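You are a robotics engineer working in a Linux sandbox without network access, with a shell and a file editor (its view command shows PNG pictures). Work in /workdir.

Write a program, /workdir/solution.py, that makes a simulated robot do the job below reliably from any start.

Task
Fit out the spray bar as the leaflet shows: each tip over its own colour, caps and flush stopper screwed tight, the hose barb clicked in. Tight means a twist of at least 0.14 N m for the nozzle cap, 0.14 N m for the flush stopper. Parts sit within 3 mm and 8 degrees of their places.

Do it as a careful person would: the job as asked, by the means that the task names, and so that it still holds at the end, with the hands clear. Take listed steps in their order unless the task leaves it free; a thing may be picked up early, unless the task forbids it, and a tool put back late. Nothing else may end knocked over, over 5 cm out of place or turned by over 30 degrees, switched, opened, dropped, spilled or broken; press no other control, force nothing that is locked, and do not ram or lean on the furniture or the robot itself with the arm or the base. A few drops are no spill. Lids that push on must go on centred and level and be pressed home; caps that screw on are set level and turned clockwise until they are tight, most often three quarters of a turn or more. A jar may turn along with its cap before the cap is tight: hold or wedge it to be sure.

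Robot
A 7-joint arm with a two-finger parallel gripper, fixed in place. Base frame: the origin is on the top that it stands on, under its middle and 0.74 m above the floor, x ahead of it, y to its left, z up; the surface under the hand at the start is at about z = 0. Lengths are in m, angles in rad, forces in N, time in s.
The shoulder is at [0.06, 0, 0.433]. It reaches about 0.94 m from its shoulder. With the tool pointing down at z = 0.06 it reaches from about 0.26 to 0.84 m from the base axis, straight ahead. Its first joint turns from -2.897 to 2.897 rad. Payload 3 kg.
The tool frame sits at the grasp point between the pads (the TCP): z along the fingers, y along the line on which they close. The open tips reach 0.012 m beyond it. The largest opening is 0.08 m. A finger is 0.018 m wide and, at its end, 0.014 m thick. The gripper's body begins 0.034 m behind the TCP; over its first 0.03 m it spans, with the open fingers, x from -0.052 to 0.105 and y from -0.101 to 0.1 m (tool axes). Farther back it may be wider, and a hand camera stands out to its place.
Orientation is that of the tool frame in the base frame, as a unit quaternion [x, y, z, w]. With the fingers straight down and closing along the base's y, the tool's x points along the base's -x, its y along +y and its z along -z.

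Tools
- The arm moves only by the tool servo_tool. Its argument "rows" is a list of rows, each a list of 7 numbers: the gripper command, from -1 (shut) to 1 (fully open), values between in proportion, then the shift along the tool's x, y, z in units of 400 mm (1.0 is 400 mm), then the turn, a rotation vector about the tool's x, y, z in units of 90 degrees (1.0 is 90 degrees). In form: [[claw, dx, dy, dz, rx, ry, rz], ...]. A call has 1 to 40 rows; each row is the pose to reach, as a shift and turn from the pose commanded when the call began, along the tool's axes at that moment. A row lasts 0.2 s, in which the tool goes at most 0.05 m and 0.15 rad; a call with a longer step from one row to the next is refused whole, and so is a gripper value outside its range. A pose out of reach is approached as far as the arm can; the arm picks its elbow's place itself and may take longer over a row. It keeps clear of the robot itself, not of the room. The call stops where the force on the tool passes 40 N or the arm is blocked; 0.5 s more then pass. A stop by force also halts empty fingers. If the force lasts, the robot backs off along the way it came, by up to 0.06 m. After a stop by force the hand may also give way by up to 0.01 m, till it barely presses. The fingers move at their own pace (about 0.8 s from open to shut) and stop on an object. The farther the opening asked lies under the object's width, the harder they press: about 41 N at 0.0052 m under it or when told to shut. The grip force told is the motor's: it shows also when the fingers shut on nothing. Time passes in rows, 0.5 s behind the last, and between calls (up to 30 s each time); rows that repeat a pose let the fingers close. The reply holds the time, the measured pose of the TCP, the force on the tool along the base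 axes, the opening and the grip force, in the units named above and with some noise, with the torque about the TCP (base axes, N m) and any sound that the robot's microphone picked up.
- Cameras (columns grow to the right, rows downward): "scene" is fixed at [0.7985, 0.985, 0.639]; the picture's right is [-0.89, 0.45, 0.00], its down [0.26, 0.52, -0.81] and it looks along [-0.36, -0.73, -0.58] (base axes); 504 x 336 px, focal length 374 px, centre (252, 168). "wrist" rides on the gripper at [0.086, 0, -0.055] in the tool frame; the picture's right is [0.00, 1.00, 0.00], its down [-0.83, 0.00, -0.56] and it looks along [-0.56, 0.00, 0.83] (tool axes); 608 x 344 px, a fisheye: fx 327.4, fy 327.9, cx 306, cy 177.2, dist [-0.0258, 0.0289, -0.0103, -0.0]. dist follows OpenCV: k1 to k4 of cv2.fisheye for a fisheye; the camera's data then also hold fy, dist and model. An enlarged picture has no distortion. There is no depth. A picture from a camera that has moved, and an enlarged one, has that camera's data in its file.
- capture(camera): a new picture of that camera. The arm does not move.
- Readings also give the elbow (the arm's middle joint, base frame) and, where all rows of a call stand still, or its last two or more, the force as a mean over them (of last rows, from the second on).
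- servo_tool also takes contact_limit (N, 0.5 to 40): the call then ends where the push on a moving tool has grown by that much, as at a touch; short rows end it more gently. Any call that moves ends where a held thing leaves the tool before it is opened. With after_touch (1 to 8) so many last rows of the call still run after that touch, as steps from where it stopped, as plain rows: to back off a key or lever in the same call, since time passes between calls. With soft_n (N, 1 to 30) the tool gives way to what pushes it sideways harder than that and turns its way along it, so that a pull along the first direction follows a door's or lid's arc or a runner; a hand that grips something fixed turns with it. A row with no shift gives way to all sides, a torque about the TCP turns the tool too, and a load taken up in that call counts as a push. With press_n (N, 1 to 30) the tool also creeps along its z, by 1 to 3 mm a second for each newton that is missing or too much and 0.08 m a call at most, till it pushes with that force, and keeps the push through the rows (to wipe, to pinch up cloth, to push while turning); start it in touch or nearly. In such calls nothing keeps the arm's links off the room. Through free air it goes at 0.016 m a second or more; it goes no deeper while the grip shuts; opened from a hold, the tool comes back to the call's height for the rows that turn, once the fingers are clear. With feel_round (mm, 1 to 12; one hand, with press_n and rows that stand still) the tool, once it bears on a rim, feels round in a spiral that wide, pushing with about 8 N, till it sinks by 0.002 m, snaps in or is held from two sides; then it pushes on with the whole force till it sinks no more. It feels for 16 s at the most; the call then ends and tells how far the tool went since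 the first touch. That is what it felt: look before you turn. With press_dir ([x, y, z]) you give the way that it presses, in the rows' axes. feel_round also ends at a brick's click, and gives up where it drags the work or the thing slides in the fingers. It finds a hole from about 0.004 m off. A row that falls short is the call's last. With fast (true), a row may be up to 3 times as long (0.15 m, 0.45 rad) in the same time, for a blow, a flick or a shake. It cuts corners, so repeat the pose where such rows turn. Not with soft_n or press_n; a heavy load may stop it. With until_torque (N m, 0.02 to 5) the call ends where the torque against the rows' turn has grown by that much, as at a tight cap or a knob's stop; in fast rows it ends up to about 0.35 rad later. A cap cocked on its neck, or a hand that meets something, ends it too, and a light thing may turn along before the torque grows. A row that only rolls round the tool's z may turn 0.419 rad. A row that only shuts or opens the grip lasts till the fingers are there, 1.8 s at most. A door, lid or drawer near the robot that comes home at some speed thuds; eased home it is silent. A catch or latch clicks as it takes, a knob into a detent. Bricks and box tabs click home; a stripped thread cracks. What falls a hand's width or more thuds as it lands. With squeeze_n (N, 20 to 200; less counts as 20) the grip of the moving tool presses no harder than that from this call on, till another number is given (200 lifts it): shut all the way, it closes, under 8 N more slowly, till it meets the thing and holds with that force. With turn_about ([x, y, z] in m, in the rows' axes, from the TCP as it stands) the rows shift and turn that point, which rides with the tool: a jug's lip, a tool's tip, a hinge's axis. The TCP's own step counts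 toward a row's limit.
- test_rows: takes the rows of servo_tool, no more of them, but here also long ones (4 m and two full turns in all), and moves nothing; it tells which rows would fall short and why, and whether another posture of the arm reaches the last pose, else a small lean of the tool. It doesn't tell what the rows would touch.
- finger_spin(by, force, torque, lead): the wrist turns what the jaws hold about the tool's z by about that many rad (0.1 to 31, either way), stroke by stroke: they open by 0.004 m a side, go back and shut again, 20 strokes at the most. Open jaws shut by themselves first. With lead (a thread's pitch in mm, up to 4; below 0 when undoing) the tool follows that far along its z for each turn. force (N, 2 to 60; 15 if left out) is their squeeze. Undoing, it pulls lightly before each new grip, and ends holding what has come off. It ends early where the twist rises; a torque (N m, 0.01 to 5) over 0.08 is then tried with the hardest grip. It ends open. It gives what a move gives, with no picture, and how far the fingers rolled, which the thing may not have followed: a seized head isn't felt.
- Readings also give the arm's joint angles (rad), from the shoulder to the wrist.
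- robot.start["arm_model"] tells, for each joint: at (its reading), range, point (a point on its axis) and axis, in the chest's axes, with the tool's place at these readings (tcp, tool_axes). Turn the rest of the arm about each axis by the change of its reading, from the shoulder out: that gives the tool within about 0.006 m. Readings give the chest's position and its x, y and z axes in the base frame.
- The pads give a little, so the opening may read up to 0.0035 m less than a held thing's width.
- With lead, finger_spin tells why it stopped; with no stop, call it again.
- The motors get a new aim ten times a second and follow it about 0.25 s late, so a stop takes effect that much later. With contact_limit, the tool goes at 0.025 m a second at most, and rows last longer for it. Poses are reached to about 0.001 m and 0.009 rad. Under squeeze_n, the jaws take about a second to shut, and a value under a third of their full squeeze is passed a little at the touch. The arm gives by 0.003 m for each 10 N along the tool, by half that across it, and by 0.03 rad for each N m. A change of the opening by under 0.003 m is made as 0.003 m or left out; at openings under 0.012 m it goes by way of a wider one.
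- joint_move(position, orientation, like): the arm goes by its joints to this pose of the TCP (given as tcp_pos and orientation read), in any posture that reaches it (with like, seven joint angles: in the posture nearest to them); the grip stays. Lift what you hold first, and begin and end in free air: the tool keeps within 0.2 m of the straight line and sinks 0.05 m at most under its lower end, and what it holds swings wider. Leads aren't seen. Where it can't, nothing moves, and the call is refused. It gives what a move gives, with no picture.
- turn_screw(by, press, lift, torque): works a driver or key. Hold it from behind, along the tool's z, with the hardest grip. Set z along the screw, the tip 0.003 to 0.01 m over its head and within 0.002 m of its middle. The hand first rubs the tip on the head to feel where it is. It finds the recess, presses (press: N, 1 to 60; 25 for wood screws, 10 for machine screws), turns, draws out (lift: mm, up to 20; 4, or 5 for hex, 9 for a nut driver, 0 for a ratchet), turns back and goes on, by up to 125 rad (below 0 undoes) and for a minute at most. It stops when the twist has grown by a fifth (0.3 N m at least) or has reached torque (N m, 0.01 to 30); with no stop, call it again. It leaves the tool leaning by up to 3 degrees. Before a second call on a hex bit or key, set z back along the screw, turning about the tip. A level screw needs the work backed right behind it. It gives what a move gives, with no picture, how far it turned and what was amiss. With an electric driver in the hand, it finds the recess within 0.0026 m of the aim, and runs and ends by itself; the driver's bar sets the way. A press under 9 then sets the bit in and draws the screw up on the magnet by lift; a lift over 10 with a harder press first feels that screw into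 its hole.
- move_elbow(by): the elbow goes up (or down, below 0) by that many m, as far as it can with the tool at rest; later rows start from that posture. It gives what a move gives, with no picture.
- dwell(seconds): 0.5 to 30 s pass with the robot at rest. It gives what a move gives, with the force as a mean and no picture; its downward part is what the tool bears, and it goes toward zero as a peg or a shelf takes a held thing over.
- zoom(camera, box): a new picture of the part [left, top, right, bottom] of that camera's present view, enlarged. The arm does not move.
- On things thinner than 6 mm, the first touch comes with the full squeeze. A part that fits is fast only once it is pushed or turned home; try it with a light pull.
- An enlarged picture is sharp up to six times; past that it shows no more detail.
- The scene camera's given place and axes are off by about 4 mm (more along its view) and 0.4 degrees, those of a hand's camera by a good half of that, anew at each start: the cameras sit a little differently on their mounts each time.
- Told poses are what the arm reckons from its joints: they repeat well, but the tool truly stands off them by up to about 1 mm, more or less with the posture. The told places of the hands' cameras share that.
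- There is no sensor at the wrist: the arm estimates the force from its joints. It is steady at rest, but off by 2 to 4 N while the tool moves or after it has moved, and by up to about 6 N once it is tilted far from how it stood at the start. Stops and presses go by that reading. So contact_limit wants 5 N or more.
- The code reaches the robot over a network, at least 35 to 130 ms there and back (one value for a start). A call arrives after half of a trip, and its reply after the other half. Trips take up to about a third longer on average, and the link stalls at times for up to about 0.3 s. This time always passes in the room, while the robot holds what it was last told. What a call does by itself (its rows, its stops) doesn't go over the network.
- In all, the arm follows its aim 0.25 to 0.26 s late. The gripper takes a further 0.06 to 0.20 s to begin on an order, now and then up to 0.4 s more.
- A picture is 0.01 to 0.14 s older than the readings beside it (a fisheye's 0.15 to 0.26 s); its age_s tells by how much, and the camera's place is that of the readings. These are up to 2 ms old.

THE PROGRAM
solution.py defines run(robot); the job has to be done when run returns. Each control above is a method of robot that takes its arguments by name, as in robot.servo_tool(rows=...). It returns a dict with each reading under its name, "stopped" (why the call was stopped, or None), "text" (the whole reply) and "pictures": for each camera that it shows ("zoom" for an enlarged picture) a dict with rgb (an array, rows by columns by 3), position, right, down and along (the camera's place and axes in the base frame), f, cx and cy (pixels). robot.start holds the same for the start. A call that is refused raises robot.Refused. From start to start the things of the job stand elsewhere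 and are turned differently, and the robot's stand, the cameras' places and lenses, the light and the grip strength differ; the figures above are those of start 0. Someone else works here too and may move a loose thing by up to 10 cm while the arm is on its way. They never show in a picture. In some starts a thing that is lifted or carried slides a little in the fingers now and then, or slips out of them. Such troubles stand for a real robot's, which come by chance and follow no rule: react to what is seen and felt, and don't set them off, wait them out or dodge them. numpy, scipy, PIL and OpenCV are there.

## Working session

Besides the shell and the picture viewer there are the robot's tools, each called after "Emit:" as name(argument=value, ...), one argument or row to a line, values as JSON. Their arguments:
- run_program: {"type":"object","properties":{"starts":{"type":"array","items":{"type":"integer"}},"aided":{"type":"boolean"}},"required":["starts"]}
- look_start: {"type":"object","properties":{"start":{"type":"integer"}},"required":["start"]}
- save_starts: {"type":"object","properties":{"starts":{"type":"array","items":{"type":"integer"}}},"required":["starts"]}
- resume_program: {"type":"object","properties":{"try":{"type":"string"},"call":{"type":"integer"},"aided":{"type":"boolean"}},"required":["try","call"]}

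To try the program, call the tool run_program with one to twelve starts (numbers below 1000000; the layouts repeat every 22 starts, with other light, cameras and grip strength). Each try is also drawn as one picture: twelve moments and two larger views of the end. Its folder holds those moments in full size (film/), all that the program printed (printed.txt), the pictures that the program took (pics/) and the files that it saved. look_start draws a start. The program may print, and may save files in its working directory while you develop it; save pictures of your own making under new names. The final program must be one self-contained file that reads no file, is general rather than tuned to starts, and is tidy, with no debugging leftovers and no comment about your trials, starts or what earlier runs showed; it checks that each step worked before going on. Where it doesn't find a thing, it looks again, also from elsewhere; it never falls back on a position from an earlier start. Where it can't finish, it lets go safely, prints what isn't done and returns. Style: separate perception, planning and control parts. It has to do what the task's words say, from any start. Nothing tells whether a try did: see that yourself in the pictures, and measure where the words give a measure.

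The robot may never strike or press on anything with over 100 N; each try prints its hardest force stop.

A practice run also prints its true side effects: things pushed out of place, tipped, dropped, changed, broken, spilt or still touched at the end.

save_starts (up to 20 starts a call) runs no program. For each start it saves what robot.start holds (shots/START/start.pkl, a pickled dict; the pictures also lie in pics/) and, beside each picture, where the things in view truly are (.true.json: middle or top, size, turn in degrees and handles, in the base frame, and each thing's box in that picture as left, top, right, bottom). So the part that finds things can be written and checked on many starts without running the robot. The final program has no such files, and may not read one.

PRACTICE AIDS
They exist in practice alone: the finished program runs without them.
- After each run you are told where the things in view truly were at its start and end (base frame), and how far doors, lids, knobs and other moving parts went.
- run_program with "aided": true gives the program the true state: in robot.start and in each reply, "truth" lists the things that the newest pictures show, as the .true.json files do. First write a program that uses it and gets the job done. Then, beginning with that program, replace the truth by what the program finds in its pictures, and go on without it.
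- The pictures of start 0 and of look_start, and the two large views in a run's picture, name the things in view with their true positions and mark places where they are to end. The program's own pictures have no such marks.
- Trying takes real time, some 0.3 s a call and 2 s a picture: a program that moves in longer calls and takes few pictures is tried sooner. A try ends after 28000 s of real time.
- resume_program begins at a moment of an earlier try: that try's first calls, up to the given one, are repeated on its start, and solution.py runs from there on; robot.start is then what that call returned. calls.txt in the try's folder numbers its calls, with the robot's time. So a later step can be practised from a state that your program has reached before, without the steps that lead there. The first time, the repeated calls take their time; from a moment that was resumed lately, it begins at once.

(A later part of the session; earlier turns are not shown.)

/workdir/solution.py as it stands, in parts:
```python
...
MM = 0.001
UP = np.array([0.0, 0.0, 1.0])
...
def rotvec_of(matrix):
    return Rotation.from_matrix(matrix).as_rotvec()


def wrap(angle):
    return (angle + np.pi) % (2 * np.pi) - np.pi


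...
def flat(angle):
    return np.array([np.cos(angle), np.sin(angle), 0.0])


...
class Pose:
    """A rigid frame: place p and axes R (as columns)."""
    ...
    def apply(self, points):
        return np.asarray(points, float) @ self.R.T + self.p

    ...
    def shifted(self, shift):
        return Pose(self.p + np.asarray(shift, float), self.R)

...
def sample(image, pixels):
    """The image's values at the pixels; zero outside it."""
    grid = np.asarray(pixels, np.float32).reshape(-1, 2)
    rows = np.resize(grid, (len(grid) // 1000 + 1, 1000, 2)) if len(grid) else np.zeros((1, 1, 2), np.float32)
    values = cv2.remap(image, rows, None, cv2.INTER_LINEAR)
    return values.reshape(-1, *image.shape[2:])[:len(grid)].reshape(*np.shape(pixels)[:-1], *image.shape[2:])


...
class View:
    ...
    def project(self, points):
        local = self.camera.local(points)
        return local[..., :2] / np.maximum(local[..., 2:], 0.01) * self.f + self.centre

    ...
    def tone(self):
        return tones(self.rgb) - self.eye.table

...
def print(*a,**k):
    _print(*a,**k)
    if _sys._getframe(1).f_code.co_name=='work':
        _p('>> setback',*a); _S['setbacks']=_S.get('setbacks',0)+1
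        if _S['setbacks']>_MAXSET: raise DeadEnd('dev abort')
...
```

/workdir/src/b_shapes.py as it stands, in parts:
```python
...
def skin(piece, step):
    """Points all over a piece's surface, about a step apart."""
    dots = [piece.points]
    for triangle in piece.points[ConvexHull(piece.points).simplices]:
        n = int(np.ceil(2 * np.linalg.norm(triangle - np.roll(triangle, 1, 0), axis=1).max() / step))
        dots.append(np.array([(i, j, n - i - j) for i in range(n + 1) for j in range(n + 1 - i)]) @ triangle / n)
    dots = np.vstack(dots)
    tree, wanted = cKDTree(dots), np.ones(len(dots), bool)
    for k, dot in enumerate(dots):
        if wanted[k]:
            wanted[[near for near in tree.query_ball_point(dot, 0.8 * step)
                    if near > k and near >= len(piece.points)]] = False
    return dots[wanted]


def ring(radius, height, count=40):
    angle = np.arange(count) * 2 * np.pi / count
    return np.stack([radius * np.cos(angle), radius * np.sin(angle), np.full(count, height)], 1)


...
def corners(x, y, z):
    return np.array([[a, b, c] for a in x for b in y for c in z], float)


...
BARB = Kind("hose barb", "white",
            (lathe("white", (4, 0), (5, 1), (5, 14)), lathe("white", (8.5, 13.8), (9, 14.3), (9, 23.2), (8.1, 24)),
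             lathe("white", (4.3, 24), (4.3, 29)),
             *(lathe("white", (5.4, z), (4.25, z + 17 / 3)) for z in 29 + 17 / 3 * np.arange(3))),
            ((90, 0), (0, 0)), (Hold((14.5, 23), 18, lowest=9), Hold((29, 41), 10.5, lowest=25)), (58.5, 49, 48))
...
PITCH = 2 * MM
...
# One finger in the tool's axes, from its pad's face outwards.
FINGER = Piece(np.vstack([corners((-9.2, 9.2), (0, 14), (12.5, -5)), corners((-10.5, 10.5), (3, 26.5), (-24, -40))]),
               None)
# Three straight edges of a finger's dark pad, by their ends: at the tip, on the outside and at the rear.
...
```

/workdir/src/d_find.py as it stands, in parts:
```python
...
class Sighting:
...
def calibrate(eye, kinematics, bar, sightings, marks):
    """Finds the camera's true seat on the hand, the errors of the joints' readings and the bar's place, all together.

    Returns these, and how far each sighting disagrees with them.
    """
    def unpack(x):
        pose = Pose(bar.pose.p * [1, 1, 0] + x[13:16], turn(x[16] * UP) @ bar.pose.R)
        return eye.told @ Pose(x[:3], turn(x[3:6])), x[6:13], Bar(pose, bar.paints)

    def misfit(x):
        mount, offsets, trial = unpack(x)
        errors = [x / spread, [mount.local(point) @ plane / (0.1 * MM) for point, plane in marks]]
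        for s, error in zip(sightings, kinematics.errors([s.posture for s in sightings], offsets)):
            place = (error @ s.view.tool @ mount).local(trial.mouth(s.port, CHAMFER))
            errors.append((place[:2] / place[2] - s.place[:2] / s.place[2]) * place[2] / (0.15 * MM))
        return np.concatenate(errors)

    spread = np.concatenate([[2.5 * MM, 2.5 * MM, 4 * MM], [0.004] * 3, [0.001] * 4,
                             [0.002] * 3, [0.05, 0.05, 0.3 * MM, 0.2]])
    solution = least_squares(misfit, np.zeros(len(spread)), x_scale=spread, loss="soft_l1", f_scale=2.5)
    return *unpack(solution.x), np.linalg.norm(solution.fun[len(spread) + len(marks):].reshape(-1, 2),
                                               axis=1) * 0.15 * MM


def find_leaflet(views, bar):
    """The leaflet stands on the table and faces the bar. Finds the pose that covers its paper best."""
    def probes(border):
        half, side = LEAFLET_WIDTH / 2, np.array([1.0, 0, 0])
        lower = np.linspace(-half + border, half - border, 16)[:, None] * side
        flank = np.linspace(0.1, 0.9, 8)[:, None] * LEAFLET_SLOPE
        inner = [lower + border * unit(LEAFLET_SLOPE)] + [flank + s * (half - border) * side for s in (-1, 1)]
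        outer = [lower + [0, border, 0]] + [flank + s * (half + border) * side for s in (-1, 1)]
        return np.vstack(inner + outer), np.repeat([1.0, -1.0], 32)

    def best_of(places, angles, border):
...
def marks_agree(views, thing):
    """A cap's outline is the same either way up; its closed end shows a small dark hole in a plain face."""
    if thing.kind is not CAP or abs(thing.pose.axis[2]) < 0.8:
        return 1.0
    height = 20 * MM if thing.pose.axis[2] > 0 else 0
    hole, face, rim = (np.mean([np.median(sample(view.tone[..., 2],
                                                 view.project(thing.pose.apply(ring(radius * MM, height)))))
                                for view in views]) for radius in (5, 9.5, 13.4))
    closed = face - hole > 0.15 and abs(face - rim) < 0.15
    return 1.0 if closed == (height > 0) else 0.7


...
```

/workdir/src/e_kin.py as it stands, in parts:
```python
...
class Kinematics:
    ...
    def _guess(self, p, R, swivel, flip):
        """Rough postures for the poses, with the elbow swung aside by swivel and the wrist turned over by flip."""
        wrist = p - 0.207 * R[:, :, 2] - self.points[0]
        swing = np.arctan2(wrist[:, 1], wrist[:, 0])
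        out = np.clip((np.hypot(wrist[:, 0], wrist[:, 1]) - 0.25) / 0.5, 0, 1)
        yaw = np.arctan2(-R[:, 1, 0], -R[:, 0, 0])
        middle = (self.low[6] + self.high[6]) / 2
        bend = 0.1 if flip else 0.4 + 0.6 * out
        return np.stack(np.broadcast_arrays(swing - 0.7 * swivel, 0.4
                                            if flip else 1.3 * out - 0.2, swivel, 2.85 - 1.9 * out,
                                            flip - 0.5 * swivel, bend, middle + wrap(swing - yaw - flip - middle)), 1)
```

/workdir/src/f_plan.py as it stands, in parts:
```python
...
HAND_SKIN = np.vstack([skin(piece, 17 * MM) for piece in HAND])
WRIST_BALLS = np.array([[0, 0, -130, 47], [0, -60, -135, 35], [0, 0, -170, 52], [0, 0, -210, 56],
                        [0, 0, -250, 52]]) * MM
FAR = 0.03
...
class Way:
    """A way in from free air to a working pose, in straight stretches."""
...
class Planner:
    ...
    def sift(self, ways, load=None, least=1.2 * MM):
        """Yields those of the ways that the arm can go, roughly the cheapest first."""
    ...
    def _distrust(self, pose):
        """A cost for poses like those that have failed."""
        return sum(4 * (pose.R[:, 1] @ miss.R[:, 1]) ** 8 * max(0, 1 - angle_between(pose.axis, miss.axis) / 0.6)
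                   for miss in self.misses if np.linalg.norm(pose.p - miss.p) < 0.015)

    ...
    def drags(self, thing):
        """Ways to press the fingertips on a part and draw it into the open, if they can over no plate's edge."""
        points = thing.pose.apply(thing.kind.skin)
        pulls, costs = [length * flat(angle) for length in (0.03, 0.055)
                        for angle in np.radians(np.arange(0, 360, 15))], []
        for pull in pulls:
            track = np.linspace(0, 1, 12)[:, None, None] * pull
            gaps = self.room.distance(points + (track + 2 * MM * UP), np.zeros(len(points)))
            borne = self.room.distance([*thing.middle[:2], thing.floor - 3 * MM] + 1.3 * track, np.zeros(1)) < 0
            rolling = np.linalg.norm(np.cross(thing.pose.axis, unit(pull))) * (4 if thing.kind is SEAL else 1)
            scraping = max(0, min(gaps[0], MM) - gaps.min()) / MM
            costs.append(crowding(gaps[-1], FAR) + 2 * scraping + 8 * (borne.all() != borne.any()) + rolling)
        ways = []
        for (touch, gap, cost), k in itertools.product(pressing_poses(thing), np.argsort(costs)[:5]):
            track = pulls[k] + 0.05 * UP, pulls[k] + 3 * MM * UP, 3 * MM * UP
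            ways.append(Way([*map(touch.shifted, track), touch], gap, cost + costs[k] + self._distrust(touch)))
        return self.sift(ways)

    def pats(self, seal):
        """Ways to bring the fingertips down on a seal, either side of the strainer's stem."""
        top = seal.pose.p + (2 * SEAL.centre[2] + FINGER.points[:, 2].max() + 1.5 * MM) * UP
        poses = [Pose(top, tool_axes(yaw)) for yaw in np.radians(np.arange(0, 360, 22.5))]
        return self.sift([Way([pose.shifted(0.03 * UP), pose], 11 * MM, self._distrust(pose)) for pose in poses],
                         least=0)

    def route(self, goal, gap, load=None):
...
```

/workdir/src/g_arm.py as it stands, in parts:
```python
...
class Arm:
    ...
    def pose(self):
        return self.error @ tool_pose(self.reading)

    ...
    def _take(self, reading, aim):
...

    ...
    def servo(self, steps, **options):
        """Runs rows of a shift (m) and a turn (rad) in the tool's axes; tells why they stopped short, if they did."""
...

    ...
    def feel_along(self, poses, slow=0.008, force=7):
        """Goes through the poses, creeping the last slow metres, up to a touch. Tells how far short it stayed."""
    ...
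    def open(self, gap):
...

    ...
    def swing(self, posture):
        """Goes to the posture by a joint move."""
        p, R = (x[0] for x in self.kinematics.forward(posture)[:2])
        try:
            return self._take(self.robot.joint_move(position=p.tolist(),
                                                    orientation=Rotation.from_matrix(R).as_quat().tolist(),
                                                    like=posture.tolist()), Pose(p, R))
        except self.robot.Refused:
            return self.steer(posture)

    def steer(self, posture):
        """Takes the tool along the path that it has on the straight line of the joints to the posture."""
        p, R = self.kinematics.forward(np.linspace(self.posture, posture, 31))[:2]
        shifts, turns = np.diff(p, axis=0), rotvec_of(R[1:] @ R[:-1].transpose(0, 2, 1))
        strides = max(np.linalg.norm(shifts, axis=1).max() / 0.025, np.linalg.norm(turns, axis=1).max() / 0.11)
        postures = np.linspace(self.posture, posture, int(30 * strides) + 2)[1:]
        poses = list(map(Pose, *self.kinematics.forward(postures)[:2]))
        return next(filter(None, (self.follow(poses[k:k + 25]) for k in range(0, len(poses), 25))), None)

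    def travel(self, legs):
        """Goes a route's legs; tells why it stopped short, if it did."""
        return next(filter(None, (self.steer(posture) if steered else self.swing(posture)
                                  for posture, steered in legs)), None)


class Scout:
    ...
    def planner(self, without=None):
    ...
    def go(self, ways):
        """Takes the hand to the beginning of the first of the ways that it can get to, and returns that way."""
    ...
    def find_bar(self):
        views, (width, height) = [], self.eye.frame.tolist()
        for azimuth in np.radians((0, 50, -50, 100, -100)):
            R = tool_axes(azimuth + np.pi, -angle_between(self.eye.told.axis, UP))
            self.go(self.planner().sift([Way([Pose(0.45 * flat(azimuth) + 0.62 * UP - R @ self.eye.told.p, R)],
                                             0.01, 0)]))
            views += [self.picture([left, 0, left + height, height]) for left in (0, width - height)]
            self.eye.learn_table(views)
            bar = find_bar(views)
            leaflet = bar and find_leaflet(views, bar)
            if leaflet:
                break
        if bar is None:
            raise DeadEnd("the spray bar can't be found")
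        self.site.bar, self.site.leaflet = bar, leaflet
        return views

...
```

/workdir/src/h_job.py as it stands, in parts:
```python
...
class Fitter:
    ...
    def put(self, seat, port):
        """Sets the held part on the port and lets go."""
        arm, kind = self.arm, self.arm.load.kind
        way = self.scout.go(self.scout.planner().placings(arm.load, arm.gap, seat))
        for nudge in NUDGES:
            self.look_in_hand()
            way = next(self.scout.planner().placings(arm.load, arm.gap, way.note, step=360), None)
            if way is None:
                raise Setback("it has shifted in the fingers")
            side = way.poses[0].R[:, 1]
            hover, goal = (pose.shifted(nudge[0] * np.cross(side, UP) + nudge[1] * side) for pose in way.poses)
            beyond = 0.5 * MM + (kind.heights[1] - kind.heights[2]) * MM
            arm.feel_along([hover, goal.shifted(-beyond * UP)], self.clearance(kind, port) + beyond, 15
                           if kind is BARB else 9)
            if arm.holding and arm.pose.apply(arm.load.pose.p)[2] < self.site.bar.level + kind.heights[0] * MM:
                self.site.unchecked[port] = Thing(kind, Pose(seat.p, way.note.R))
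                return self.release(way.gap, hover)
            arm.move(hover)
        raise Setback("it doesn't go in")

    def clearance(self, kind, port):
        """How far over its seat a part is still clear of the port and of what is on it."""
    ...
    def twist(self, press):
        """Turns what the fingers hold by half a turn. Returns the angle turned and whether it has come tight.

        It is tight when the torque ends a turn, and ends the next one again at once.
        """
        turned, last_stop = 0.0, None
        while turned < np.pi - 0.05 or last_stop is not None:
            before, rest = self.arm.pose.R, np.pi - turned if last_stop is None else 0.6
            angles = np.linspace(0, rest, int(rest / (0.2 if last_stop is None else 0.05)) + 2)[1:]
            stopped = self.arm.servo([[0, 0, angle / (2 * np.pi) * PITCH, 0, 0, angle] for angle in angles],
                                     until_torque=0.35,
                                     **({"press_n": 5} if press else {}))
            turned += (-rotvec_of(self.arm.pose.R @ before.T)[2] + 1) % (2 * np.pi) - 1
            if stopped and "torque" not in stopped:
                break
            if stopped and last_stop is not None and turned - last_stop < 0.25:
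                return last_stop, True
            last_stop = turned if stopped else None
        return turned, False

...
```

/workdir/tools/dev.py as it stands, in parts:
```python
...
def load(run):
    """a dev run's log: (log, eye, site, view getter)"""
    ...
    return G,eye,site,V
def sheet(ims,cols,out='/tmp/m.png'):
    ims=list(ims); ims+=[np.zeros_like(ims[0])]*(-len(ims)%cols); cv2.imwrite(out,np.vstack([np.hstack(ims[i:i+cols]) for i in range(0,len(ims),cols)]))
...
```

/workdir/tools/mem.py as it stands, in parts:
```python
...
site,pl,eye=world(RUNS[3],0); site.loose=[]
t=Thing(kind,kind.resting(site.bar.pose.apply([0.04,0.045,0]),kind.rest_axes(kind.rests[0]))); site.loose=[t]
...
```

```bash
cd /workdir && export PYTHONPATH=$PYTHONPATH:. && python3 - <<'EOF'
from tools.ed import sub
sub('b_shapes.py',
'''corners((-9.2, 9.2), (0, 14), (12.5, -5)), corners((-10.5, 10.5), (3, 26.5), (-24, -40))]),
               None)''','''corners((-9.2, 9.2), (0, 14), (12.5, -5)),
                          corners((-10.5, 10.5), (3, 26.5), (-24, -40))]), None)''',
'''            wanted[[near for near in tree.query_ball_point(dot, 0.8 * step)
                    if near > k and near >= len(piece.points)]] = False
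''','''            near = np.array(tree.query_ball_point(dot, 0.8 * step))
            wanted[near[(near > k) & (near >= len(piece.points))]] = False
''')
sub('d_find.py',
('''    return *unpack(solution.x), np.linalg.norm(''','''

def find_leaflet'''),'''    offs = solution.fun[len(spread) + len(marks):].reshape(-1, 2) * 0.15 * MM
    return *unpack(solution.x), np.linalg.norm(offs, axis=1)
''',
('''    hole, face, rim = (np.mean(''','''    closed = face'''),'''    circles = [thing.pose.apply(ring(radius * MM, height)) for radius in (5, 9.5, 13.4)]
    hole, face, rim = (np.mean([np.median(sample(view.tone[..., 2], view.project(circle))) for view in views])
                       for circle in circles)
''',
'''    spread = np.concatenate([[2.5 * MM, 2.5 * MM, 4 * MM], [0.004] * 3, [0.001] * 4,
                             [0.002] * 3, [0.05, 0.05, 0.3 * MM, 0.2]])
''','''    spread = np.array([2.5 * MM, 2.5 * MM, 4 * MM, 0.004, 0.004, 0.004,      # the camera's seat
                       0.001, 0.001, 0.001, 0.001, 0.002, 0.002, 0.002,      # the joints
                       0.05, 0.05, 0.3 * MM, 0.2])                           # the bar
''')
sub('e_kin.py',
'''        bend = 0.1 if flip else 0.4 + 0.6 * out
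        return np.stack(np.broadcast_arrays(swing - 0.7 * swivel, 0.4
                                            if flip else 1.3 * out - 0.2, swivel, 2.85 - 1.9 * out,
                                            flip - 0.5 * swivel, bend, middle + wrap(swing - yaw - flip - middle)), 1)''',
'''        lean, bend = (0.4, 0.1) if flip else (1.3 * out - 0.2, 0.4 + 0.6 * out)
        return np.stack(np.broadcast_arrays(swing - 0.7 * swivel, lean, swivel, 2.85 - 1.9 * out,
                                            flip - 0.5 * swivel, bend, middle + wrap(swing - yaw - flip - middle)), 1)''')
sub('f_plan.py',
'''        pulls, costs = [length * flat(angle) for length in (0.03, 0.055)
                        for angle in np.radians(np.arange(0, 360, 15))], []
''','''        pulls = [length * flat(angle) for length in (0.03, 0.055) for angle in np.radians(np.arange(0, 360, 15))]
        costs = []
''',
'''        return self.sift([Way([pose.shifted(0.03 * UP), pose], 11 * MM, self._distrust(pose)) for pose in poses],
                         least=0)
''','''        ways = [Way([pose.shifted(0.03 * UP), pose], 11 * MM, self._distrust(pose)) for pose in poses]
        return self.sift(ways, least=0)
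''',
'''[[0, 0, -130, 47], [0, -60, -135, 35], [0, 0, -170, 52], [0, 0, -210, 56],
                        [0, 0, -250, 52]]''','''[[0, 0, -130, 47], [0, -60, -135, 35],
                        [0, 0, -170, 52], [0, 0, -210, 56], [0, 0, -250, 52]]''')
sub('g_arm.py',
('''        try:
            return self._take(self.robot.joint_move(''','''
    def steer('''),'''        orientation = Rotation.from_matrix(R).as_quat().tolist()
        try:
            reading = self.robot.joint_move(position=p.tolist(), orientation=orientation, like=posture.tolist())
        except self.robot.Refused:
            return self.steer(posture)
        return self._take(reading, Pose(p, R))
''',
'''        return next(filter(None, (self.steer(posture) if steered else self.swing(posture)
                                  for posture, steered in legs)), None)
''','''        for posture, steered in legs:
            if stopped := self.steer(posture) if steered else self.swing(posture):
                return stopped
        return None
''',
'''            self.go(self.planner().sift([Way([Pose(0.45 * flat(azimuth) + 0.62 * UP - R @ self.eye.told.p, R)],
                                             0.01, 0)]))
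''','''            lookout = Pose(0.45 * flat(azimuth) + 0.62 * UP - R @ self.eye.told.p, R)
            self.go(self.planner().sift([Way([lookout], 0.01, 0)]))
''')
sub('h_job.py',
'''            arm.feel_along([hover, goal.shifted(-beyond * UP)], self.clearance(kind, port) + beyond, 15
                           if kind is BARB else 9)
''','''            arm.feel_along([hover, goal.shifted(-beyond * UP)], self.clearance(kind, port) + beyond,
                           force=15 if kind is BARB else 9)
''',
('''            stopped = self.arm.servo([[0, 0, angle / (2''','''            turned += (-rotvec_of('''),'''            steps = [[0, 0, angle / (2 * np.pi) * PITCH, 0, 0, angle] for angle in angles]
            stopped = self.arm.servo(steps, until_torque=0.35, **({"press_n": 5} if press else {}))
''')
EOF
tools/build.sh && awk 'length>120' solution.py | wc -l; cat > /tmp/unused.py <<'EOF'
import ast,re,builtins,symtable
src=open('solution.py').read(); t=ast.parse(src)
names=[n.name for n in ast.walk(t) if isinstance(n,(ast.FunctionDef,ast.ClassDef))]+[x.id for n in t.body if isinstance(n,ast.Assign) for g in n.targets for x in ast.walk(g) if isinstance(x,ast.Name)]+[a.asname or a.name for n in t.body if isinstance(n,(ast.Import,ast.ImportFrom)) for a in n.names]
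use=[n.id for n in ast.walk(t) if isinstance(n,ast.Name) and isinstance(n.ctx,ast.Load)]+[n.attr for n in ast.walk(t) if isinstance(n,ast.Attribute)]
print('unused',[n for n in names if n not in use])
for f in ast.walk(t):
    if isinstance(f,ast.FunctionDef):
        st={n.id for n in ast.walk(f) if isinstance(n,ast.Name) and isinstance(n.ctx,ast.Store)}|{a.arg for a in f.args.args}; ld={n.id for n in ast.walk(f) if isinstance(n,ast.Name) and isinstance(n.ctx,ast.Load)}
        if st-ld-{'_','self'}: print(f.name,st-ld-{'_','self'})
g={}; exec(src,g)
def walk(s):
    for x in s.get_symbols():
        if x.is_global() and x.is_referenced() and x.get_name() not in g and not hasattr(builtins,x.get_name()): print('undefined',s.get_name(),x.get_name())
    for c in s.get_children(): walk(c)
walk(symtable.symtable(src,'s','exec'))
import glob,numpy as np
o={}; exec(''.join(open(f).read() for f in sorted(glob.glob('/tmp/src_old/[a-z]_*.py'))),o)
print(all(np.array_equal(a.skin,b.skin) for a,b in zip(g['KINDS'],o['KINDS'])),np.array_equal(g['HAND_SKIN'],o['HAND_SKIN']),np.array_equal(g['PAD_EDGES'],o['PAD_EDGES']))
EOF
python3 /tmp/unused.py; python3 tools/mem.py "flush stopper"; grep -n "def swing" -A14 solution.py
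```

```text
0
unused ['__matmul__', '__init__', '__init__', '__init__', '__init__', '__init__', '__init__', '__init__', '__init__', '__init__', '__init__']
best_of {'score'}
undefined top paint
undefined top ends
undefined top p
undefined top radius
undefined top x
undefined top z
undefined top y
undefined top piece
True True True
flush stopper 1064 MB 0 0 0 s 0.8 2.5 3.5 4.72 0.8
1771:    def swing(self, posture):
1772-        """Goes to the posture by a joint move."""
1773-        p, R = (x[0] for x in self.kinematics.forward(posture)[:2])
1774-        orientation = Rotation.from_matrix(R).as_quat().tolist()
1775-        try:
1776-            reading = self.robot.joint_move(position=p.tolist(), orientation=orientation, like=posture.tolist())
1777-        except self.robot.Refused:
1778-            return self.steer(posture)
1779-        return self._take(reading, Pose(p, R))
1780-
1781-    def steer(self, posture):
1782-        """Takes the tool along the path that it has on the straight line of the joints to the posture."""
1783-        p, R = self.kinematics.forward(np.linspace(self.posture, posture, 31))[:2]
1784-        shifts, turns = np.diff(p, axis=0), rotvec_of(R[1:] @ R[:-1].transpose(0, 2, 1))
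1785-        strides = max(np.linalg.norm(shifts, axis=1).max() / 0.025, np.linalg.norm(turns, axis=1).max() / 0.11)
```

```bash
cd /workdir && md5sum solution.py && (nohup sh -c 'for i in $(seq 1 1500); do free -m | awk "/Mem/{print \$3}"; sleep 2; done' > /tmp/mem.log 2>&1 &)
```

```text
685886088539da8b2578e02c29cb5001  solution.py
```

Emit:
run_program(
  starts=[220,221,222,223,224,225,226,227,228,229],
)

```text
start 220: the program ran to its end; ended at 1344 s after 678 calls; force stops 0; side effects: none; picture: runs/047_start220/film.png
truly, at the start (base frame, m): nozzle strainer middle [0.694, 0.371, 0.017], turned -89.0 degrees; rubber seal middle [0.682, 0.548, 0.017], turned -135.0 degrees; green nozzle tip middle [0.196, -0.02, 0.013], turned 160.0 degrees; nozzle strainer middle [0.632, 0.335, 0.017], turned 43.0 degrees; rubber seal middle [0.647, 0.513, 0.017], turned -135.0 degrees; purple nozzle tip middle [0.368, 0.1, 0.008], turned -150.0 degrees; nozzle strainer middle [0.48, 0.233, 0.017], turned 108.0 degrees; rubber seal middle [0.612, 0.477, 0.017], turned -135.0 degrees; nozzle cap middle [0.253, -0.091, 0.01], turned 83.0 degrees; nozzle cap middle [0.246, 0.192, 0.01], turned -120.0 degrees; nozzle cap middle [0.427, 0.087, 0.01], turned 28.0 degrees; hose barb middle [0.38, 0.376, 0.009], turned -170.0 degrees; flush stopper middle [0.473, 0.451, 0.008], turned 131.0 degrees
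truly, at the end (base frame, m): green nozzle tip middle [0.499, 0.336, 0.09], turned -80.0 degrees; purple nozzle tip middle [0.435, 0.272, 0.09], turned -134.0 degrees; yellow nozzle tip middle [0.371, 0.209, 0.09], turned 60.0 degrees; nozzle cap middle [0.371, 0.209, 0.078], turned 0.0 degrees; nozzle cap middle [0.499, 0.336, 0.078], turned 152.0 degrees; nozzle cap middle [0.435, 0.272, 0.078], turned 46.0 degrees; hose barb middle [0.554, 0.391, 0.071], turned 120.0 degrees; flush stopper middle [0.316, 0.153, 0.067], turned -180.0 degrees; orange nozzle tip middle [0.249, 0.016, 0.019], turned -135.0 degrees; leaflet middle [0.682, 0.124, 0.133], turned -138.0 degrees
hose barb, IN: it doesn't go in
The spray bar is fitted out.

start 221: the program ran to its end; ended at 1112 s after 569 calls; force stops 0; side effects: none; picture: runs/047_start221/film.png
truly, at the start (base frame, m): nozzle strainer middle [0.575, 0.583, 0.017], turned -137.0 degrees; rubber seal middle [0.718, 0.442, 0.017], turned -135.0 degrees; green nozzle tip middle [0.406, 0.008, 0.008], turned 60.0 degrees; nozzle strainer middle [0.571, 0.378, 0.017], turned -78.0 degrees; rubber seal middle [0.682, 0.406, 0.017], turned -135.0 degrees; nozzle strainer middle [0.684, 0.267, 0.017], turned -87.0 degrees; rubber seal middle [0.647, 0.371, 0.017], turned -135.0 degrees; nozzle cap middle [0.362, -0.132, 0.01], turned 114.0 degrees; nozzle cap middle [0.4, -0.077, 0.01], turned -38.0 degrees; nozzle cap middle [0.46, 0.032, 0.01], turned -172.0 degrees; hose barb middle [0.465, -0.052, 0.009], turned -97.0 degrees; flush stopper middle [0.297, 0.219, 0.008], turned 14.0 degrees; leaflet middle [0.661, -0.097, 0.133], turned -131.0 degrees; orange nozzle tip middle [0.284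, -0.091, 0.019], turned -135.0 degrees
truly, at the end (base frame, m): green nozzle tip middle [0.534, 0.229, 0.09], turned 121.0 degrees; purple nozzle tip middle [0.471, 0.166, 0.09], turned 34.0 degrees; yellow nozzle tip middle [0.406, 0.103, 0.09], turned 24.0 degrees; nozzle cap middle [0.534, 0.23, 0.078], turned 152.0 degrees; nozzle cap middle [0.407, 0.102, 0.078], turned -40.0 degrees; nozzle cap middle [0.47, 0.166, 0.078], turned -165.0 degrees; hose barb middle [0.589, 0.285, 0.071], turned 135.0 degrees; flush stopper middle [0.351, 0.047, 0.067], turned 180.0 degrees; orange nozzle tip middle [0.284, -0.091, 0.019], turned -135.0 degrees; leaflet middle [0.661, -0.097, 0.133], turned -131.0 degrees
The spray bar is fitted out.

start 222: the program ran to its end; ended at 1174 s after 624 calls; force stops 0; side effects: none; picture: runs/047_start222/film.png
truly, at the start (base frame, m): nozzle strainer middle [0.605, -0.113, 0.017], turned -115.0 degrees; green nozzle tip middle [0.196, -0.117, 0.008], turned -52.0 degrees; nozzle strainer middle [0.545, -0.055, 0.017], turned -101.0 degrees; purple nozzle tip middle [0.3, -0.281, 0.008], turned -54.0 degrees; nozzle strainer middle [0.359, -0.267, 0.017], turned -36.0 degrees; yellow nozzle tip middle [0.233, -0.307, 0.008], turned -39.0 degrees; nozzle cap middle [0.31, -0.375, 0.01], turned 87.0 degrees; nozzle cap middle [0.441, -0.054, 0.01], turned 125.0 degrees; nozzle cap middle [0.211, -0.399, 0.01], turned 109.0 degrees; hose barb middle [0.662, -0.3, 0.009], turned 93.0 degrees; flush stopper middle [0.458, -0.136, 0.008], turned -81.0 degrees; leaflet middle [0.513, -0.557, 0.133], turned -170.0 degrees; orange nozzle tip middle [0.137, -0.265, 0.019], turned 180.0 degrees
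truly, at the end (base frame, m): purple nozzle tip middle [0.45, -0.216, 0.09], turned -50.0 degrees; yellow nozzle tip middle [0.36, -0.215, 0.09], turned 7.0 degrees; nozzle cap middle [0.45, -0.215, 0.078], turned 106.0 degrees; nozzle cap middle [0.36, -0.215, 0.078], turned 120.0 degrees; nozzle cap middle [0.54, -0.215, 0.078], turned 150.0 degrees; hose barb middle [0.618, -0.215, 0.071], turned 90.0 degrees; flush stopper middle [0.282, -0.215, 0.067], turned 150.0 degrees; orange nozzle tip middle [0.137, -0.265, 0.019], turned 180.0 degrees; leaflet middle [0.513, -0.557, 0.133], turned -170.0 degrees
strainer, middle nozzle: the fingers missed it
seal, third nozzle: no free way leads there
The spray bar is fitted out.

start 223: the program ran to its end; ended at 1180 s after 592 calls; force stops 0; side effects: none; picture: runs/047_start223/film.png
truly, at the start (base frame, m): nozzle strainer middle [0.578, 0.519, 0.017], turned 98.0 degrees; rubber seal middle [0.753, 0.477, 0.017], turned -135.0 degrees; green nozzle tip middle [0.482, 0.04, 0.008], turned -177.0 degrees; nozzle strainer middle [0.525, 0.326, 0.017], turned 85.0 degrees; rubber seal middle [0.718, 0.442, 0.017], turned -135.0 degrees; purple nozzle tip middle [0.256, -0.178, 0.008], turned 99.0 degrees; nozzle strainer middle [0.494, 0.285, 0.017], turned -125.0 degrees; rubber seal middle [0.682, 0.406, 0.017], turned -135.0 degrees; yellow nozzle tip middle [0.49, 0.104, 0.008], turned -173.0 degrees; nozzle cap middle [0.372, 0.254, 0.01], turned 111.0 degrees; nozzle cap middle [0.311, 0.089, 0.01], turned -127.0 degrees; nozzle cap middle [0.388, -0.137, 0.01], turned -83.0 degrees; hose barb middle [0.444, 0.331, 0.009], turned 56.0 degrees; flush stopper middle [0.426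, -0.048, 0.008], turned -171.0 degrees; leaflet middle [0.663, -0.083, 0.133], turned -138.0 degrees; orange nozzle tip middle [0.32, -0.055, 0.019], turned -135.0 degrees
truly, at the end (base frame, m): green nozzle tip middle [0.569, 0.265, 0.09], turned -150.0 degrees; purple nozzle tip middle [0.506, 0.201, 0.09], turned -97.0 degrees; yellow nozzle tip middle [0.441, 0.138, 0.09], turned -156.0 degrees; nozzle cap middle [0.442, 0.138, 0.078], turned 90.0 degrees; nozzle cap middle [0.569, 0.265, 0.078], turned -105.0 degrees; nozzle cap middle [0.506, 0.201, 0.078], turned -60.0 degrees; hose barb middle [0.624, 0.32, 0.071], turned 135.0 degrees; flush stopper middle [0.387, 0.083, 0.067], turned -165.0 degrees; orange nozzle tip middle [0.32, -0.055, 0.019], turned -135.0 degrees; leaflet middle [0.663, -0.083, 0.133], turned -138.0 degrees
strainer, third nozzle: the fingers missed it
The spray bar is fitted out.

start 224: the program ran to its end; ended at 1357 s after 704 calls; force stops 0; side effects: none; picture: runs/047_start224/film.png
truly, at the start (base frame, m): nozzle strainer middle [0.637, 0.569, 0.017], turned -58.0 degrees; green nozzle tip middle [0.4, -0.096, 0.008], turned -55.0 degrees; nozzle strainer middle [0.513, 0.325, 0.017], turned 29.0 degrees; purple nozzle tip middle [0.211, -0.199, 0.008], turned -101.0 degrees; nozzle strainer middle [0.432, 0.264, 0.017], turned 174.0 degrees; yellow nozzle tip middle [0.526, -0.024, 0.008], turned -100.0 degrees; nozzle cap middle [0.261, 0.204, 0.01], turned 90.0 degrees; nozzle cap middle [0.38, 0.024, 0.01], turned 38.0 degrees; nozzle cap middle [0.448, -0.013, 0.01], turned 48.0 degrees; hose barb middle [0.86, 0.233, 0.009], turned 116.0 degrees; flush stopper middle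 [0.614, 0.153, 0.008], turned -70.0 degrees
truly, at the end (base frame, m): purple nozzle tip middle [0.471, 0.166, 0.09], turned -175.0 degrees; yellow nozzle tip middle [0.407, 0.102, 0.09], turned -113.0 degrees; nozzle cap middle [0.534, 0.23, 0.078], turned 50.0 degrees; nozzle cap middle [0.47, 0.166, 0.078], turned 61.0 degrees; nozzle cap middle [0.407, 0.102, 0.078], turned 45.0 degrees; hose barb middle [0.589, 0.285, 0.071], turned 120.0 degrees; flush stopper middle [0.351, 0.047, 0.067], turned -165.0 degrees; orange nozzle tip middle [0.284, -0.091, 0.019], turned -135.0 degrees; leaflet middle [0.733, -0.062, 0.133], turned -136.0 degrees
yellow tip, first nozzle: it isn't where it was
hose barb, IN: it has shifted in the fingers
The spray bar is fitted out.

start 225: the program ran to its end; ended at 1242 s after 613 calls; force stops 1, the hardest at 40 N; side effects: none; picture: runs/047_start225/film.png
truly, at the start (base frame, m): nozzle strainer middle [0.416, 0.452, 0.017], turned -64.0 degrees; rubber seal middle [0.682, 0.548, 0.017], turned -135.0 degrees; green nozzle tip middle [0.287, 0.277, 0.008], turned -111.0 degrees; nozzle strainer middle [0.523, 0.61, 0.017], turned -57.0 degrees; rubber seal middle [0.647, 0.513, 0.017], turned -135.0 degrees; purple nozzle tip middle [0.365, 0.062, 0.008], turned -9.0 degrees; nozzle strainer middle [0.687, 0.259, 0.017], turned -59.0 degrees; rubber seal middle [0.612, 0.477, 0.017], turned -135.0 degrees; yellow nozzle tip middle [0.35, 0.31, 0.008], turned -21.0 degrees; nozzle cap middle [0.468, 0.103, 0.01], turned -123.0 degrees; nozzle cap middle [0.334, -0.021, 0.01], turned 146.0 degrees; nozzle cap middle [0.26, 0.125, 0.01], turned -126.0 degrees; hose barb middle [0.699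, 0.424, 0.009], turned -54.0 degrees; flush stopper middle [0.447, 0.402, 0.008], turned -57.0 degrees; leaflet middle [0.666, 0.029, 0.133], turned -137.0 degrees; orange nozzle tip middle [0.249, 0.016, 0.019], turned -135.0 degrees
truly, at the end (base frame, m): purple nozzle tip middle [0.435, 0.272, 0.09], turned 7.0 degrees; yellow nozzle tip middle [0.371, 0.209, 0.09], turned -21.0 degrees; nozzle cap middle [0.371, 0.209, 0.078], turned -119.0 degrees; nozzle cap middle [0.499, 0.336, 0.078], turned 150.0 degrees; nozzle cap middle [0.435, 0.272, 0.078], turned 135.0 degrees; hose barb middle [0.554, 0.391, 0.071], turned 119.0 degrees; flush stopper middle [0.316, 0.153, 0.067], turned 30.0 degrees; orange nozzle tip middle [0.249, 0.016, 0.019], turned -135.0 degrees; leaflet middle [0.666, 0.029, 0.133], turned -137.0 degrees
The spray bar is fitted out.

start 226: the program ran to its end; ended at 1365 s after 698 calls; force stops 0; side effects: none; picture: runs/047_start226/film.png
truly, at the start (base frame, m): nozzle strainer middle [0.623, 0.217, 0.017], turned 140.0 degrees; green nozzle tip middle [0.458, 0.153, 0.008], turned 0.0 degrees; nozzle strainer middle [0.624, 0.291, 0.017], turned -82.0 degrees; purple nozzle tip middle [0.299, 0.042, 0.013], turned -54.0 degrees; nozzle strainer middle [0.576, 0.636, 0.017], turned -62.0 degrees; rubber seal middle [0.612, 0.477, 0.017], turned -135.0 degrees; yellow nozzle tip middle [0.373, 0.044, 0.008], turned 90.0 degrees; nozzle cap middle [0.411, -0.005, 0.01], turned -138.0 degrees; nozzle cap middle [0.301, 0.249, 0.01], turned 173.0 degrees; nozzle cap middle [0.178, 0.047, 0.01], turned -23.0 degrees; hose barb middle [0.345, -0.032, 0.009], turned 110.0 degrees; flush stopper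 middle [0.522, 0.308, 0.008], turned 164.0 degrees; orange nozzle tip middle [0.249, 0.016, 0.019], turned -135.0 degrees
truly, at the end (base frame, m): purple nozzle tip middle [0.435, 0.273, 0.09], turned 98.0 degrees; yellow nozzle tip middle [0.371, 0.209, 0.09], turned 135.0 degrees; nozzle cap middle [0.499, 0.336, 0.078], turned -150.0 degrees; nozzle cap middle [0.371, 0.209, 0.078], turned 165.0 degrees; nozzle cap middle [0.435, 0.272, 0.078], turned 150.0 degrees; hose barb middle [0.554, 0.391, 0.071], turned 54.0 degrees; flush stopper middle [0.316, 0.153, 0.067], turned -180.0 degrees; orange nozzle tip middle [0.249, 0.016, 0.019], turned -135.0 degrees; leaflet middle [0.754, 0.13, 0.133], turned -144.0 degrees
seal, first nozzle: stopped on the way: stopped in row 10: the held thing left the tool; the commanded pose is now the measured one
cap, middle nozzle: stopped on the way: the held thing left the tool; the commanded pose is now the measured one
hose barb, IN: stopped on the way: the held thing left the tool; the commanded pose is now the measured one
The spray bar is fitted out.

start 227: the program ran to its end; ended at 1260 s after 624 calls; force stops 0; side effects: none; picture: runs/047_start227/film.png
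truly, at the start (base frame, m): nozzle strainer middle [0.605, -0.292, 0.017], turned -98.0 degrees; rubber seal middle [0.77, -0.145, 0.017], turned -180.0 degrees; green nozzle tip middle [0.333, -0.234, 0.008], turned 4.0 degrees; nozzle strainer middle [0.592, -0.22, 0.017], turned -3.0 degrees; rubber seal middle [0.72, -0.145, 0.017], turned -180.0 degrees; nozzle strainer middle [0.315, -0.082, 0.017], turned 53.0 degrees; rubber seal middle [0.67, -0.145, 0.017], turned -180.0 degrees; yellow nozzle tip middle [0.427, -0.194, 0.008], turned 167.0 degrees; nozzle cap middle [0.458, -0.114, 0.01], turned 57.0 degrees; nozzle cap middle [0.268, -0.222, 0.01], turned 51.0 degrees; nozzle cap middle [0.199, -0.318, 0.01], turned 171.0 degrees; hose barb middle [0.539, -0.217, 0.009], turned 66.0 degrees; flush stopper middle [0.404, -0.025, 0.008], turned 142.0 degrees
truly, at the end (base frame, m): green nozzle tip middle [0.49, -0.165, 0.09], turned 21.0 degrees; purple nozzle tip middle [0.4, -0.165, 0.09], turned 16.0 degrees; yellow nozzle tip middle [0.31, -0.165, 0.09], turned -165.0 degrees; nozzle cap middle [0.31, -0.165, 0.078], turned 135.0 degrees; nozzle cap middle [0.49, -0.165, 0.078], turned 90.0 degrees; nozzle cap middle [0.4, -0.165, 0.078], turned 165.0 degrees; hose barb middle [0.568, -0.165, 0.071], turned 59.0 degrees; flush stopper middle [0.232, -0.165, 0.067], turned 150.0 degrees; orange nozzle tip middle [0.087, -0.215, 0.019], turned 180.0 degrees; leaflet middle [0.443, -0.501, 0.133], turned 167.0 degrees
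flush stopper, FLUSH: no free way leads there
The spray bar is fitted out.

start 228: the program ran to its end; ended at 1109 s after 567 calls; force stops 0; side effects: none; picture: runs/047_start228/film.png
truly, at the start (base frame, m): nozzle strainer middle [0.657, 0.498, 0.017], turned 26.0 degrees; rubber seal middle [0.753, 0.477, 0.017], turned -135.0 degrees; green nozzle tip middle [0.39, -0.063, 0.008], turned 14.0 degrees; nozzle strainer middle [0.796, 0.282, 0.017], turned 107.0 degrees; rubber seal middle [0.718, 0.442, 0.017], turned -135.0 degrees; purple nozzle tip middle [0.258, -0.185, 0.008], turned -7.0 degrees; nozzle strainer middle [0.744, 0.228, 0.017], turned 93.0 degrees; rubber seal middle [0.682, 0.406, 0.017], turned -135.0 degrees; yellow nozzle tip middle [0.404, 0.238, 0.008], turned -66.0 degrees; nozzle cap middle [0.587, 0.193, 0.01], turned 88.0 degrees; nozzle cap middle [0.421, -0.179, 0.01], turned -4.0 degrees; nozzle cap middle [0.315, 0.217, 0.01], turned 105.0 degrees; hose barb middle [0.499, 0.253, 0.009], turned -81.0 degrees; flush stopper middle [0.449, 0.033, 0.008], turned 35.0 degrees; orange nozzle tip middle [0.32, -0.055, 0.019], turned -135.0 degrees; leaflet middle [0.703, -0.05, 0.133], turned -127.0 degrees
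truly, at the end (base frame, m): green nozzle tip middle [0.569, 0.265, 0.09], turned 29.0 degrees; purple nozzle tip middle [0.506, 0.201, 0.09], turned 38.0 degrees; yellow nozzle tip middle [0.442, 0.138, 0.09], turned -108.0 degrees; nozzle cap middle [0.506, 0.201, 0.078], turned 92.0 degrees; nozzle cap middle [0.442, 0.138, 0.078], turned -15.0 degrees; nozzle cap middle [0.569, 0.265, 0.078], turned 76.0 degrees; hose barb middle [0.624, 0.32, 0.071], turned 106.0 degrees; flush stopper middle [0.387, 0.083, 0.067], turned 180.0 degrees; orange nozzle tip middle [0.32, -0.055, 0.019], turned -135.0 degrees; leaflet middle [0.703, -0.05, 0.133], turned -127.0 degrees
The spray bar is fitted out.

start 229: the program ran to its end; ended at 1231 s after 659 calls; force stops 0; side effects: none; picture: runs/047_start229/film.png
truly, at the start (base frame, m): nozzle strainer middle [0.752, -0.244, 0.007], turned -25.0 degrees; rubber seal middle [0.82, -0.145, 0.017], turned -180.0 degrees; green nozzle tip middle [0.365, -0.072, 0.008], turned -98.0 degrees; nozzle strainer middle [0.897, -0.091, 0.017], turned -68.0 degrees; rubber seal middle [0.77, -0.145, 0.017], turned -180.0 degrees; purple nozzle tip middle [0.318, -0.293, 0.008], turned -78.0 degrees; nozzle strainer middle [0.595, -0.242, 0.017], turned 53.0 degrees; rubber seal middle [0.72, -0.145, 0.017], turned -180.0 degrees; yellow nozzle tip middle [0.282, -0.224, 0.008], turned 68.0 degrees; nozzle cap middle [0.439, -0.003, 0.01], turned 95.0 degrees; nozzle cap middle [0.259, -0.021, 0.01], turned 112.0 degrees; nozzle cap middle [0.255, -0.284, 0.01], turned 142.0 degrees; hose barb middle [0.513, -0.033, 0.009], turned -50.0 degrees; flush stopper middle [0.061, -0.259, 0.008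], turned -162.0 degrees; leaflet middle [0.472, -0.492, 0.133], turned -173.0 degrees
truly, at the end (base frame, m): green nozzle tip middle [0.54, -0.165, 0.09], turned -70.0 degrees; purple nozzle tip middle [0.45, -0.165, 0.09], turned -67.0 degrees; yellow nozzle tip middle [0.36, -0.165, 0.09], turned 69.0 degrees; nozzle cap middle [0.36, -0.165, 0.078], turned 46.0 degrees; nozzle cap middle [0.45, -0.165, 0.078], turned -75.0 degrees; nozzle cap middle [0.54, -0.165, 0.078], turned 150.0 degrees; hose barb middle [0.618, -0.165, 0.071], turned 60.0 degrees; flush stopper middle [0.282, -0.165, 0.067], turned 150.0 degrees; orange nozzle tip middle [0.137, -0.215, 0.019], turned 180.0 degrees; leaflet middle [0.472, -0.492, 0.133], turned -173.0 degrees
strainer, middle nozzle: it doesn't go in
The spray bar is fitted out.
```

View /workdir/runs/047_start226/film.png

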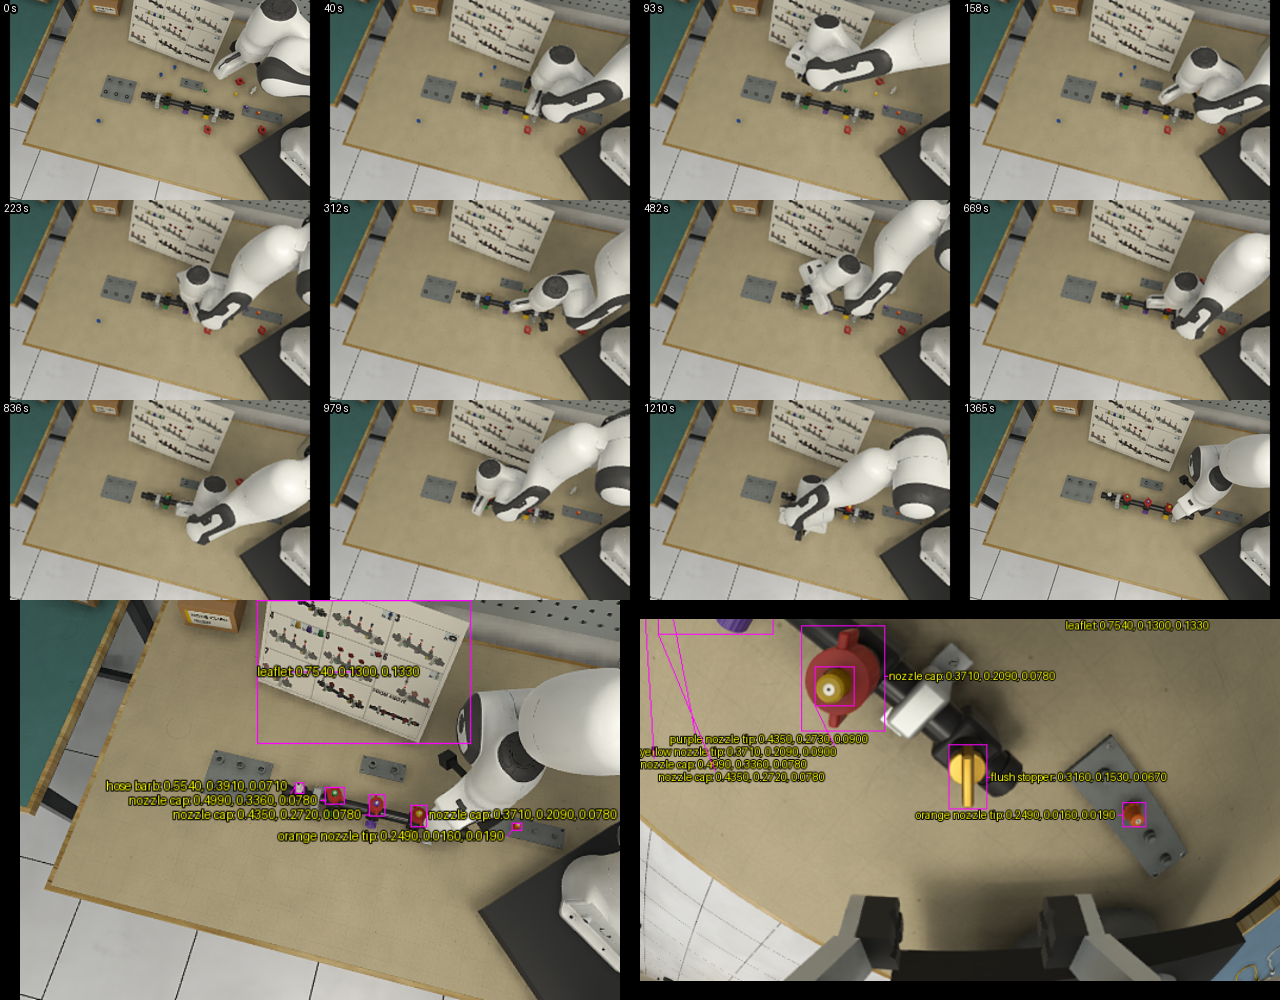

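```bash
cd /workdir && ls runs/047_start226/pics | grep png | tr '\n' ' '; cat > tools/third.py <<'EOF'
"""third.py RUN x,y ... : the latest kept wrist picture that shows the place (z=0.09), cropped"""
import sys,glob,json,cv2,numpy as np
out=[]
for r,xy in zip(sys.argv[1::2],sys.argv[2::2]):
    P=np.array([*map(float,xy.split(',')),0.088]); best=None
    for f in sorted(glob.glob('runs/%s/pics/*.json'%r)):
        c=json.load(open(f)); d=P-np.array(c['position']); z=d@c['along']
        if z<0.03 or 'zoom' not in f: continue
        u,v=c['cx']+c['f']*(d@c['right'])/z,c['cy']+c['f']*(d@c['down'])/z; im=cv2.imread(f[:-4]+'png')
        if 15<u<im.shape[1]-15 and 15<v<im.shape[0]-15: best=(f,im,u,v,c['f']/z*0.04)
    tiles=[]
    if best:
        f,im,u,v,h=best; s=150/h
        t=cv2.warpAffine(im,np.array([[s,0,150-s*u],[0,s,150-s*v]]),(300,300),flags=cv2.INTER_CUBIC); cv2.putText(t,r[4:]+' '+f.split('/')[-1][:3],(3,14),0,0.5,(0,255,255),1)
    else: t=np.zeros((300,300,3),np.uint8)
    out.append(t)
cv2.imwrite('/tmp/m.png',np.hstack(out))
EOF
python3 tools/third.py 047_start222 0.54,-0.215 047_start224 0.534,0.23 047_start225 0.499,0.336 047_start226 0.499,0.336
python3 - <<'EOF'
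import cv2,glob,numpy as np
rows=[]
for s in (222,224,225,226):
    im=cv2.imread(sorted(glob.glob('/workdir/runs/047_start%d/film/*'%s))[-1]).astype(int)
    red=(im[...,2]>im[...,1]+45)&(im[...,2]>im[...,0]+45)&(im[...,1]<90); ys,xs=np.nonzero(red); x,y=int(np.median(xs)),int(np.median(ys))
    rows.append(cv2.resize(im[y-35:y+35,x-50:x+50].astype(np.uint8),(300,210),interpolation=cv2.INTER_CUBIC))
cv2.imwrite('/tmp/m.png',np.vstack([cv2.imread('/tmp/m.png'),np.hstack(rows)]))
EOF
```

```text
000_scene.png 000_wrist.png 005_zoom.png 006_zoom.png 010_zoom.png 012_zoom.png 015_zoom.png 018_zoom.png 022_zoom.png 027_zoom.png 035_zoom.png 037_zoom.png 040_zoom.png 044_zoom.png 048_zoom.png 053_zoom.png 057_zoom.png 060_zoom.png 065_zoom.png 071_zoom.png 076_zoom.png 080_zoom.png 082_zoom.png 085_zoom.png 089_zoom.png 094_zoom.png 099_zoom.png 103_zoom.png 107_zoom.png 112_zoom.png 114_zoom.png 119_zoom.png 123_zoom.png 128_zoom.png 131_zoom.png 136_zoom.png 140_zoom.png 145_zoom.png 149_zoom.png 154_zoom.png 157_zoom.png 162_zoom.png 165_zoom.png 170_zoom.png 174_zoom.png 179_zoom.png 183_zoom.png 187_zoom.png 188_zoom.png 190_zoom.png 191_zoom.png 194_zoom.png 195_zoom.png 198_zoom.png 203_zoom.png 207_zoom.png 216_zoom.png 221_zoom.png 225_zoom.png 228_zoom.png 231_zoom.png 233_zoom.png 238_zoom.png 240_zoom.png 243_zoom.png 249_zoom.png 253_zoom.png 257_zoom.png 262_zoom.png 272_zoom.png 275_zoom.png 277_zoom.png 280_zoom.png 284_zoom.png 290_zoom.png 294_zoom.png 297_zoom.png 300_zoom.png 306_zoom.png 310_zoom.png 313_zoom.png 317_zoom.png 323_zoom.png 329_zoom.png 335_zoom.png 339_zoom.png 346_zoom.png 350_zoom.png 352_zoom.png 356_zoom.png 360_zoom.png 364_zoom.png 367_zoom.png 371_zoom.png 376_zoom.png 379_zoom.png 384_zoom.png 388_zoom.png 392_zoom.png 397_zoom.png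 430_zoom.png 434_zoom.png 440_zoom.png 447_zoom.png 453_zoom.png 459_zoom.png 461_zoom.png 462_zoom.png 464_zoom.png 465_zoom.png 468_zoom.png 471_zoom.png 478_zoom.png 482_zoom.png 486_zoom.png 490_zoom.png 523_zoom.png 525_zoom.png 529_zoom.png 534_zoom.png 538_zoom.png 542_zoom.png 546_zoom.png 579_zoom.png 584_zoom.png 592_zoom.png 599_zoom.png 603_zoom.png 610_zoom.png 612_zoom.png 618_zoom.png 627_zoom.png 631_zoom.png 638_zoom.png 642_zoom.png 655_zoom.png 658_zoom.png 662_zoom.png 668_zoom.png 673_zoom.png 684_zoom.png 688_zoom.png 694_zoom.png 698_zoom.png 706_zoom.png 711_zoom.png 756_zoom.png 
```

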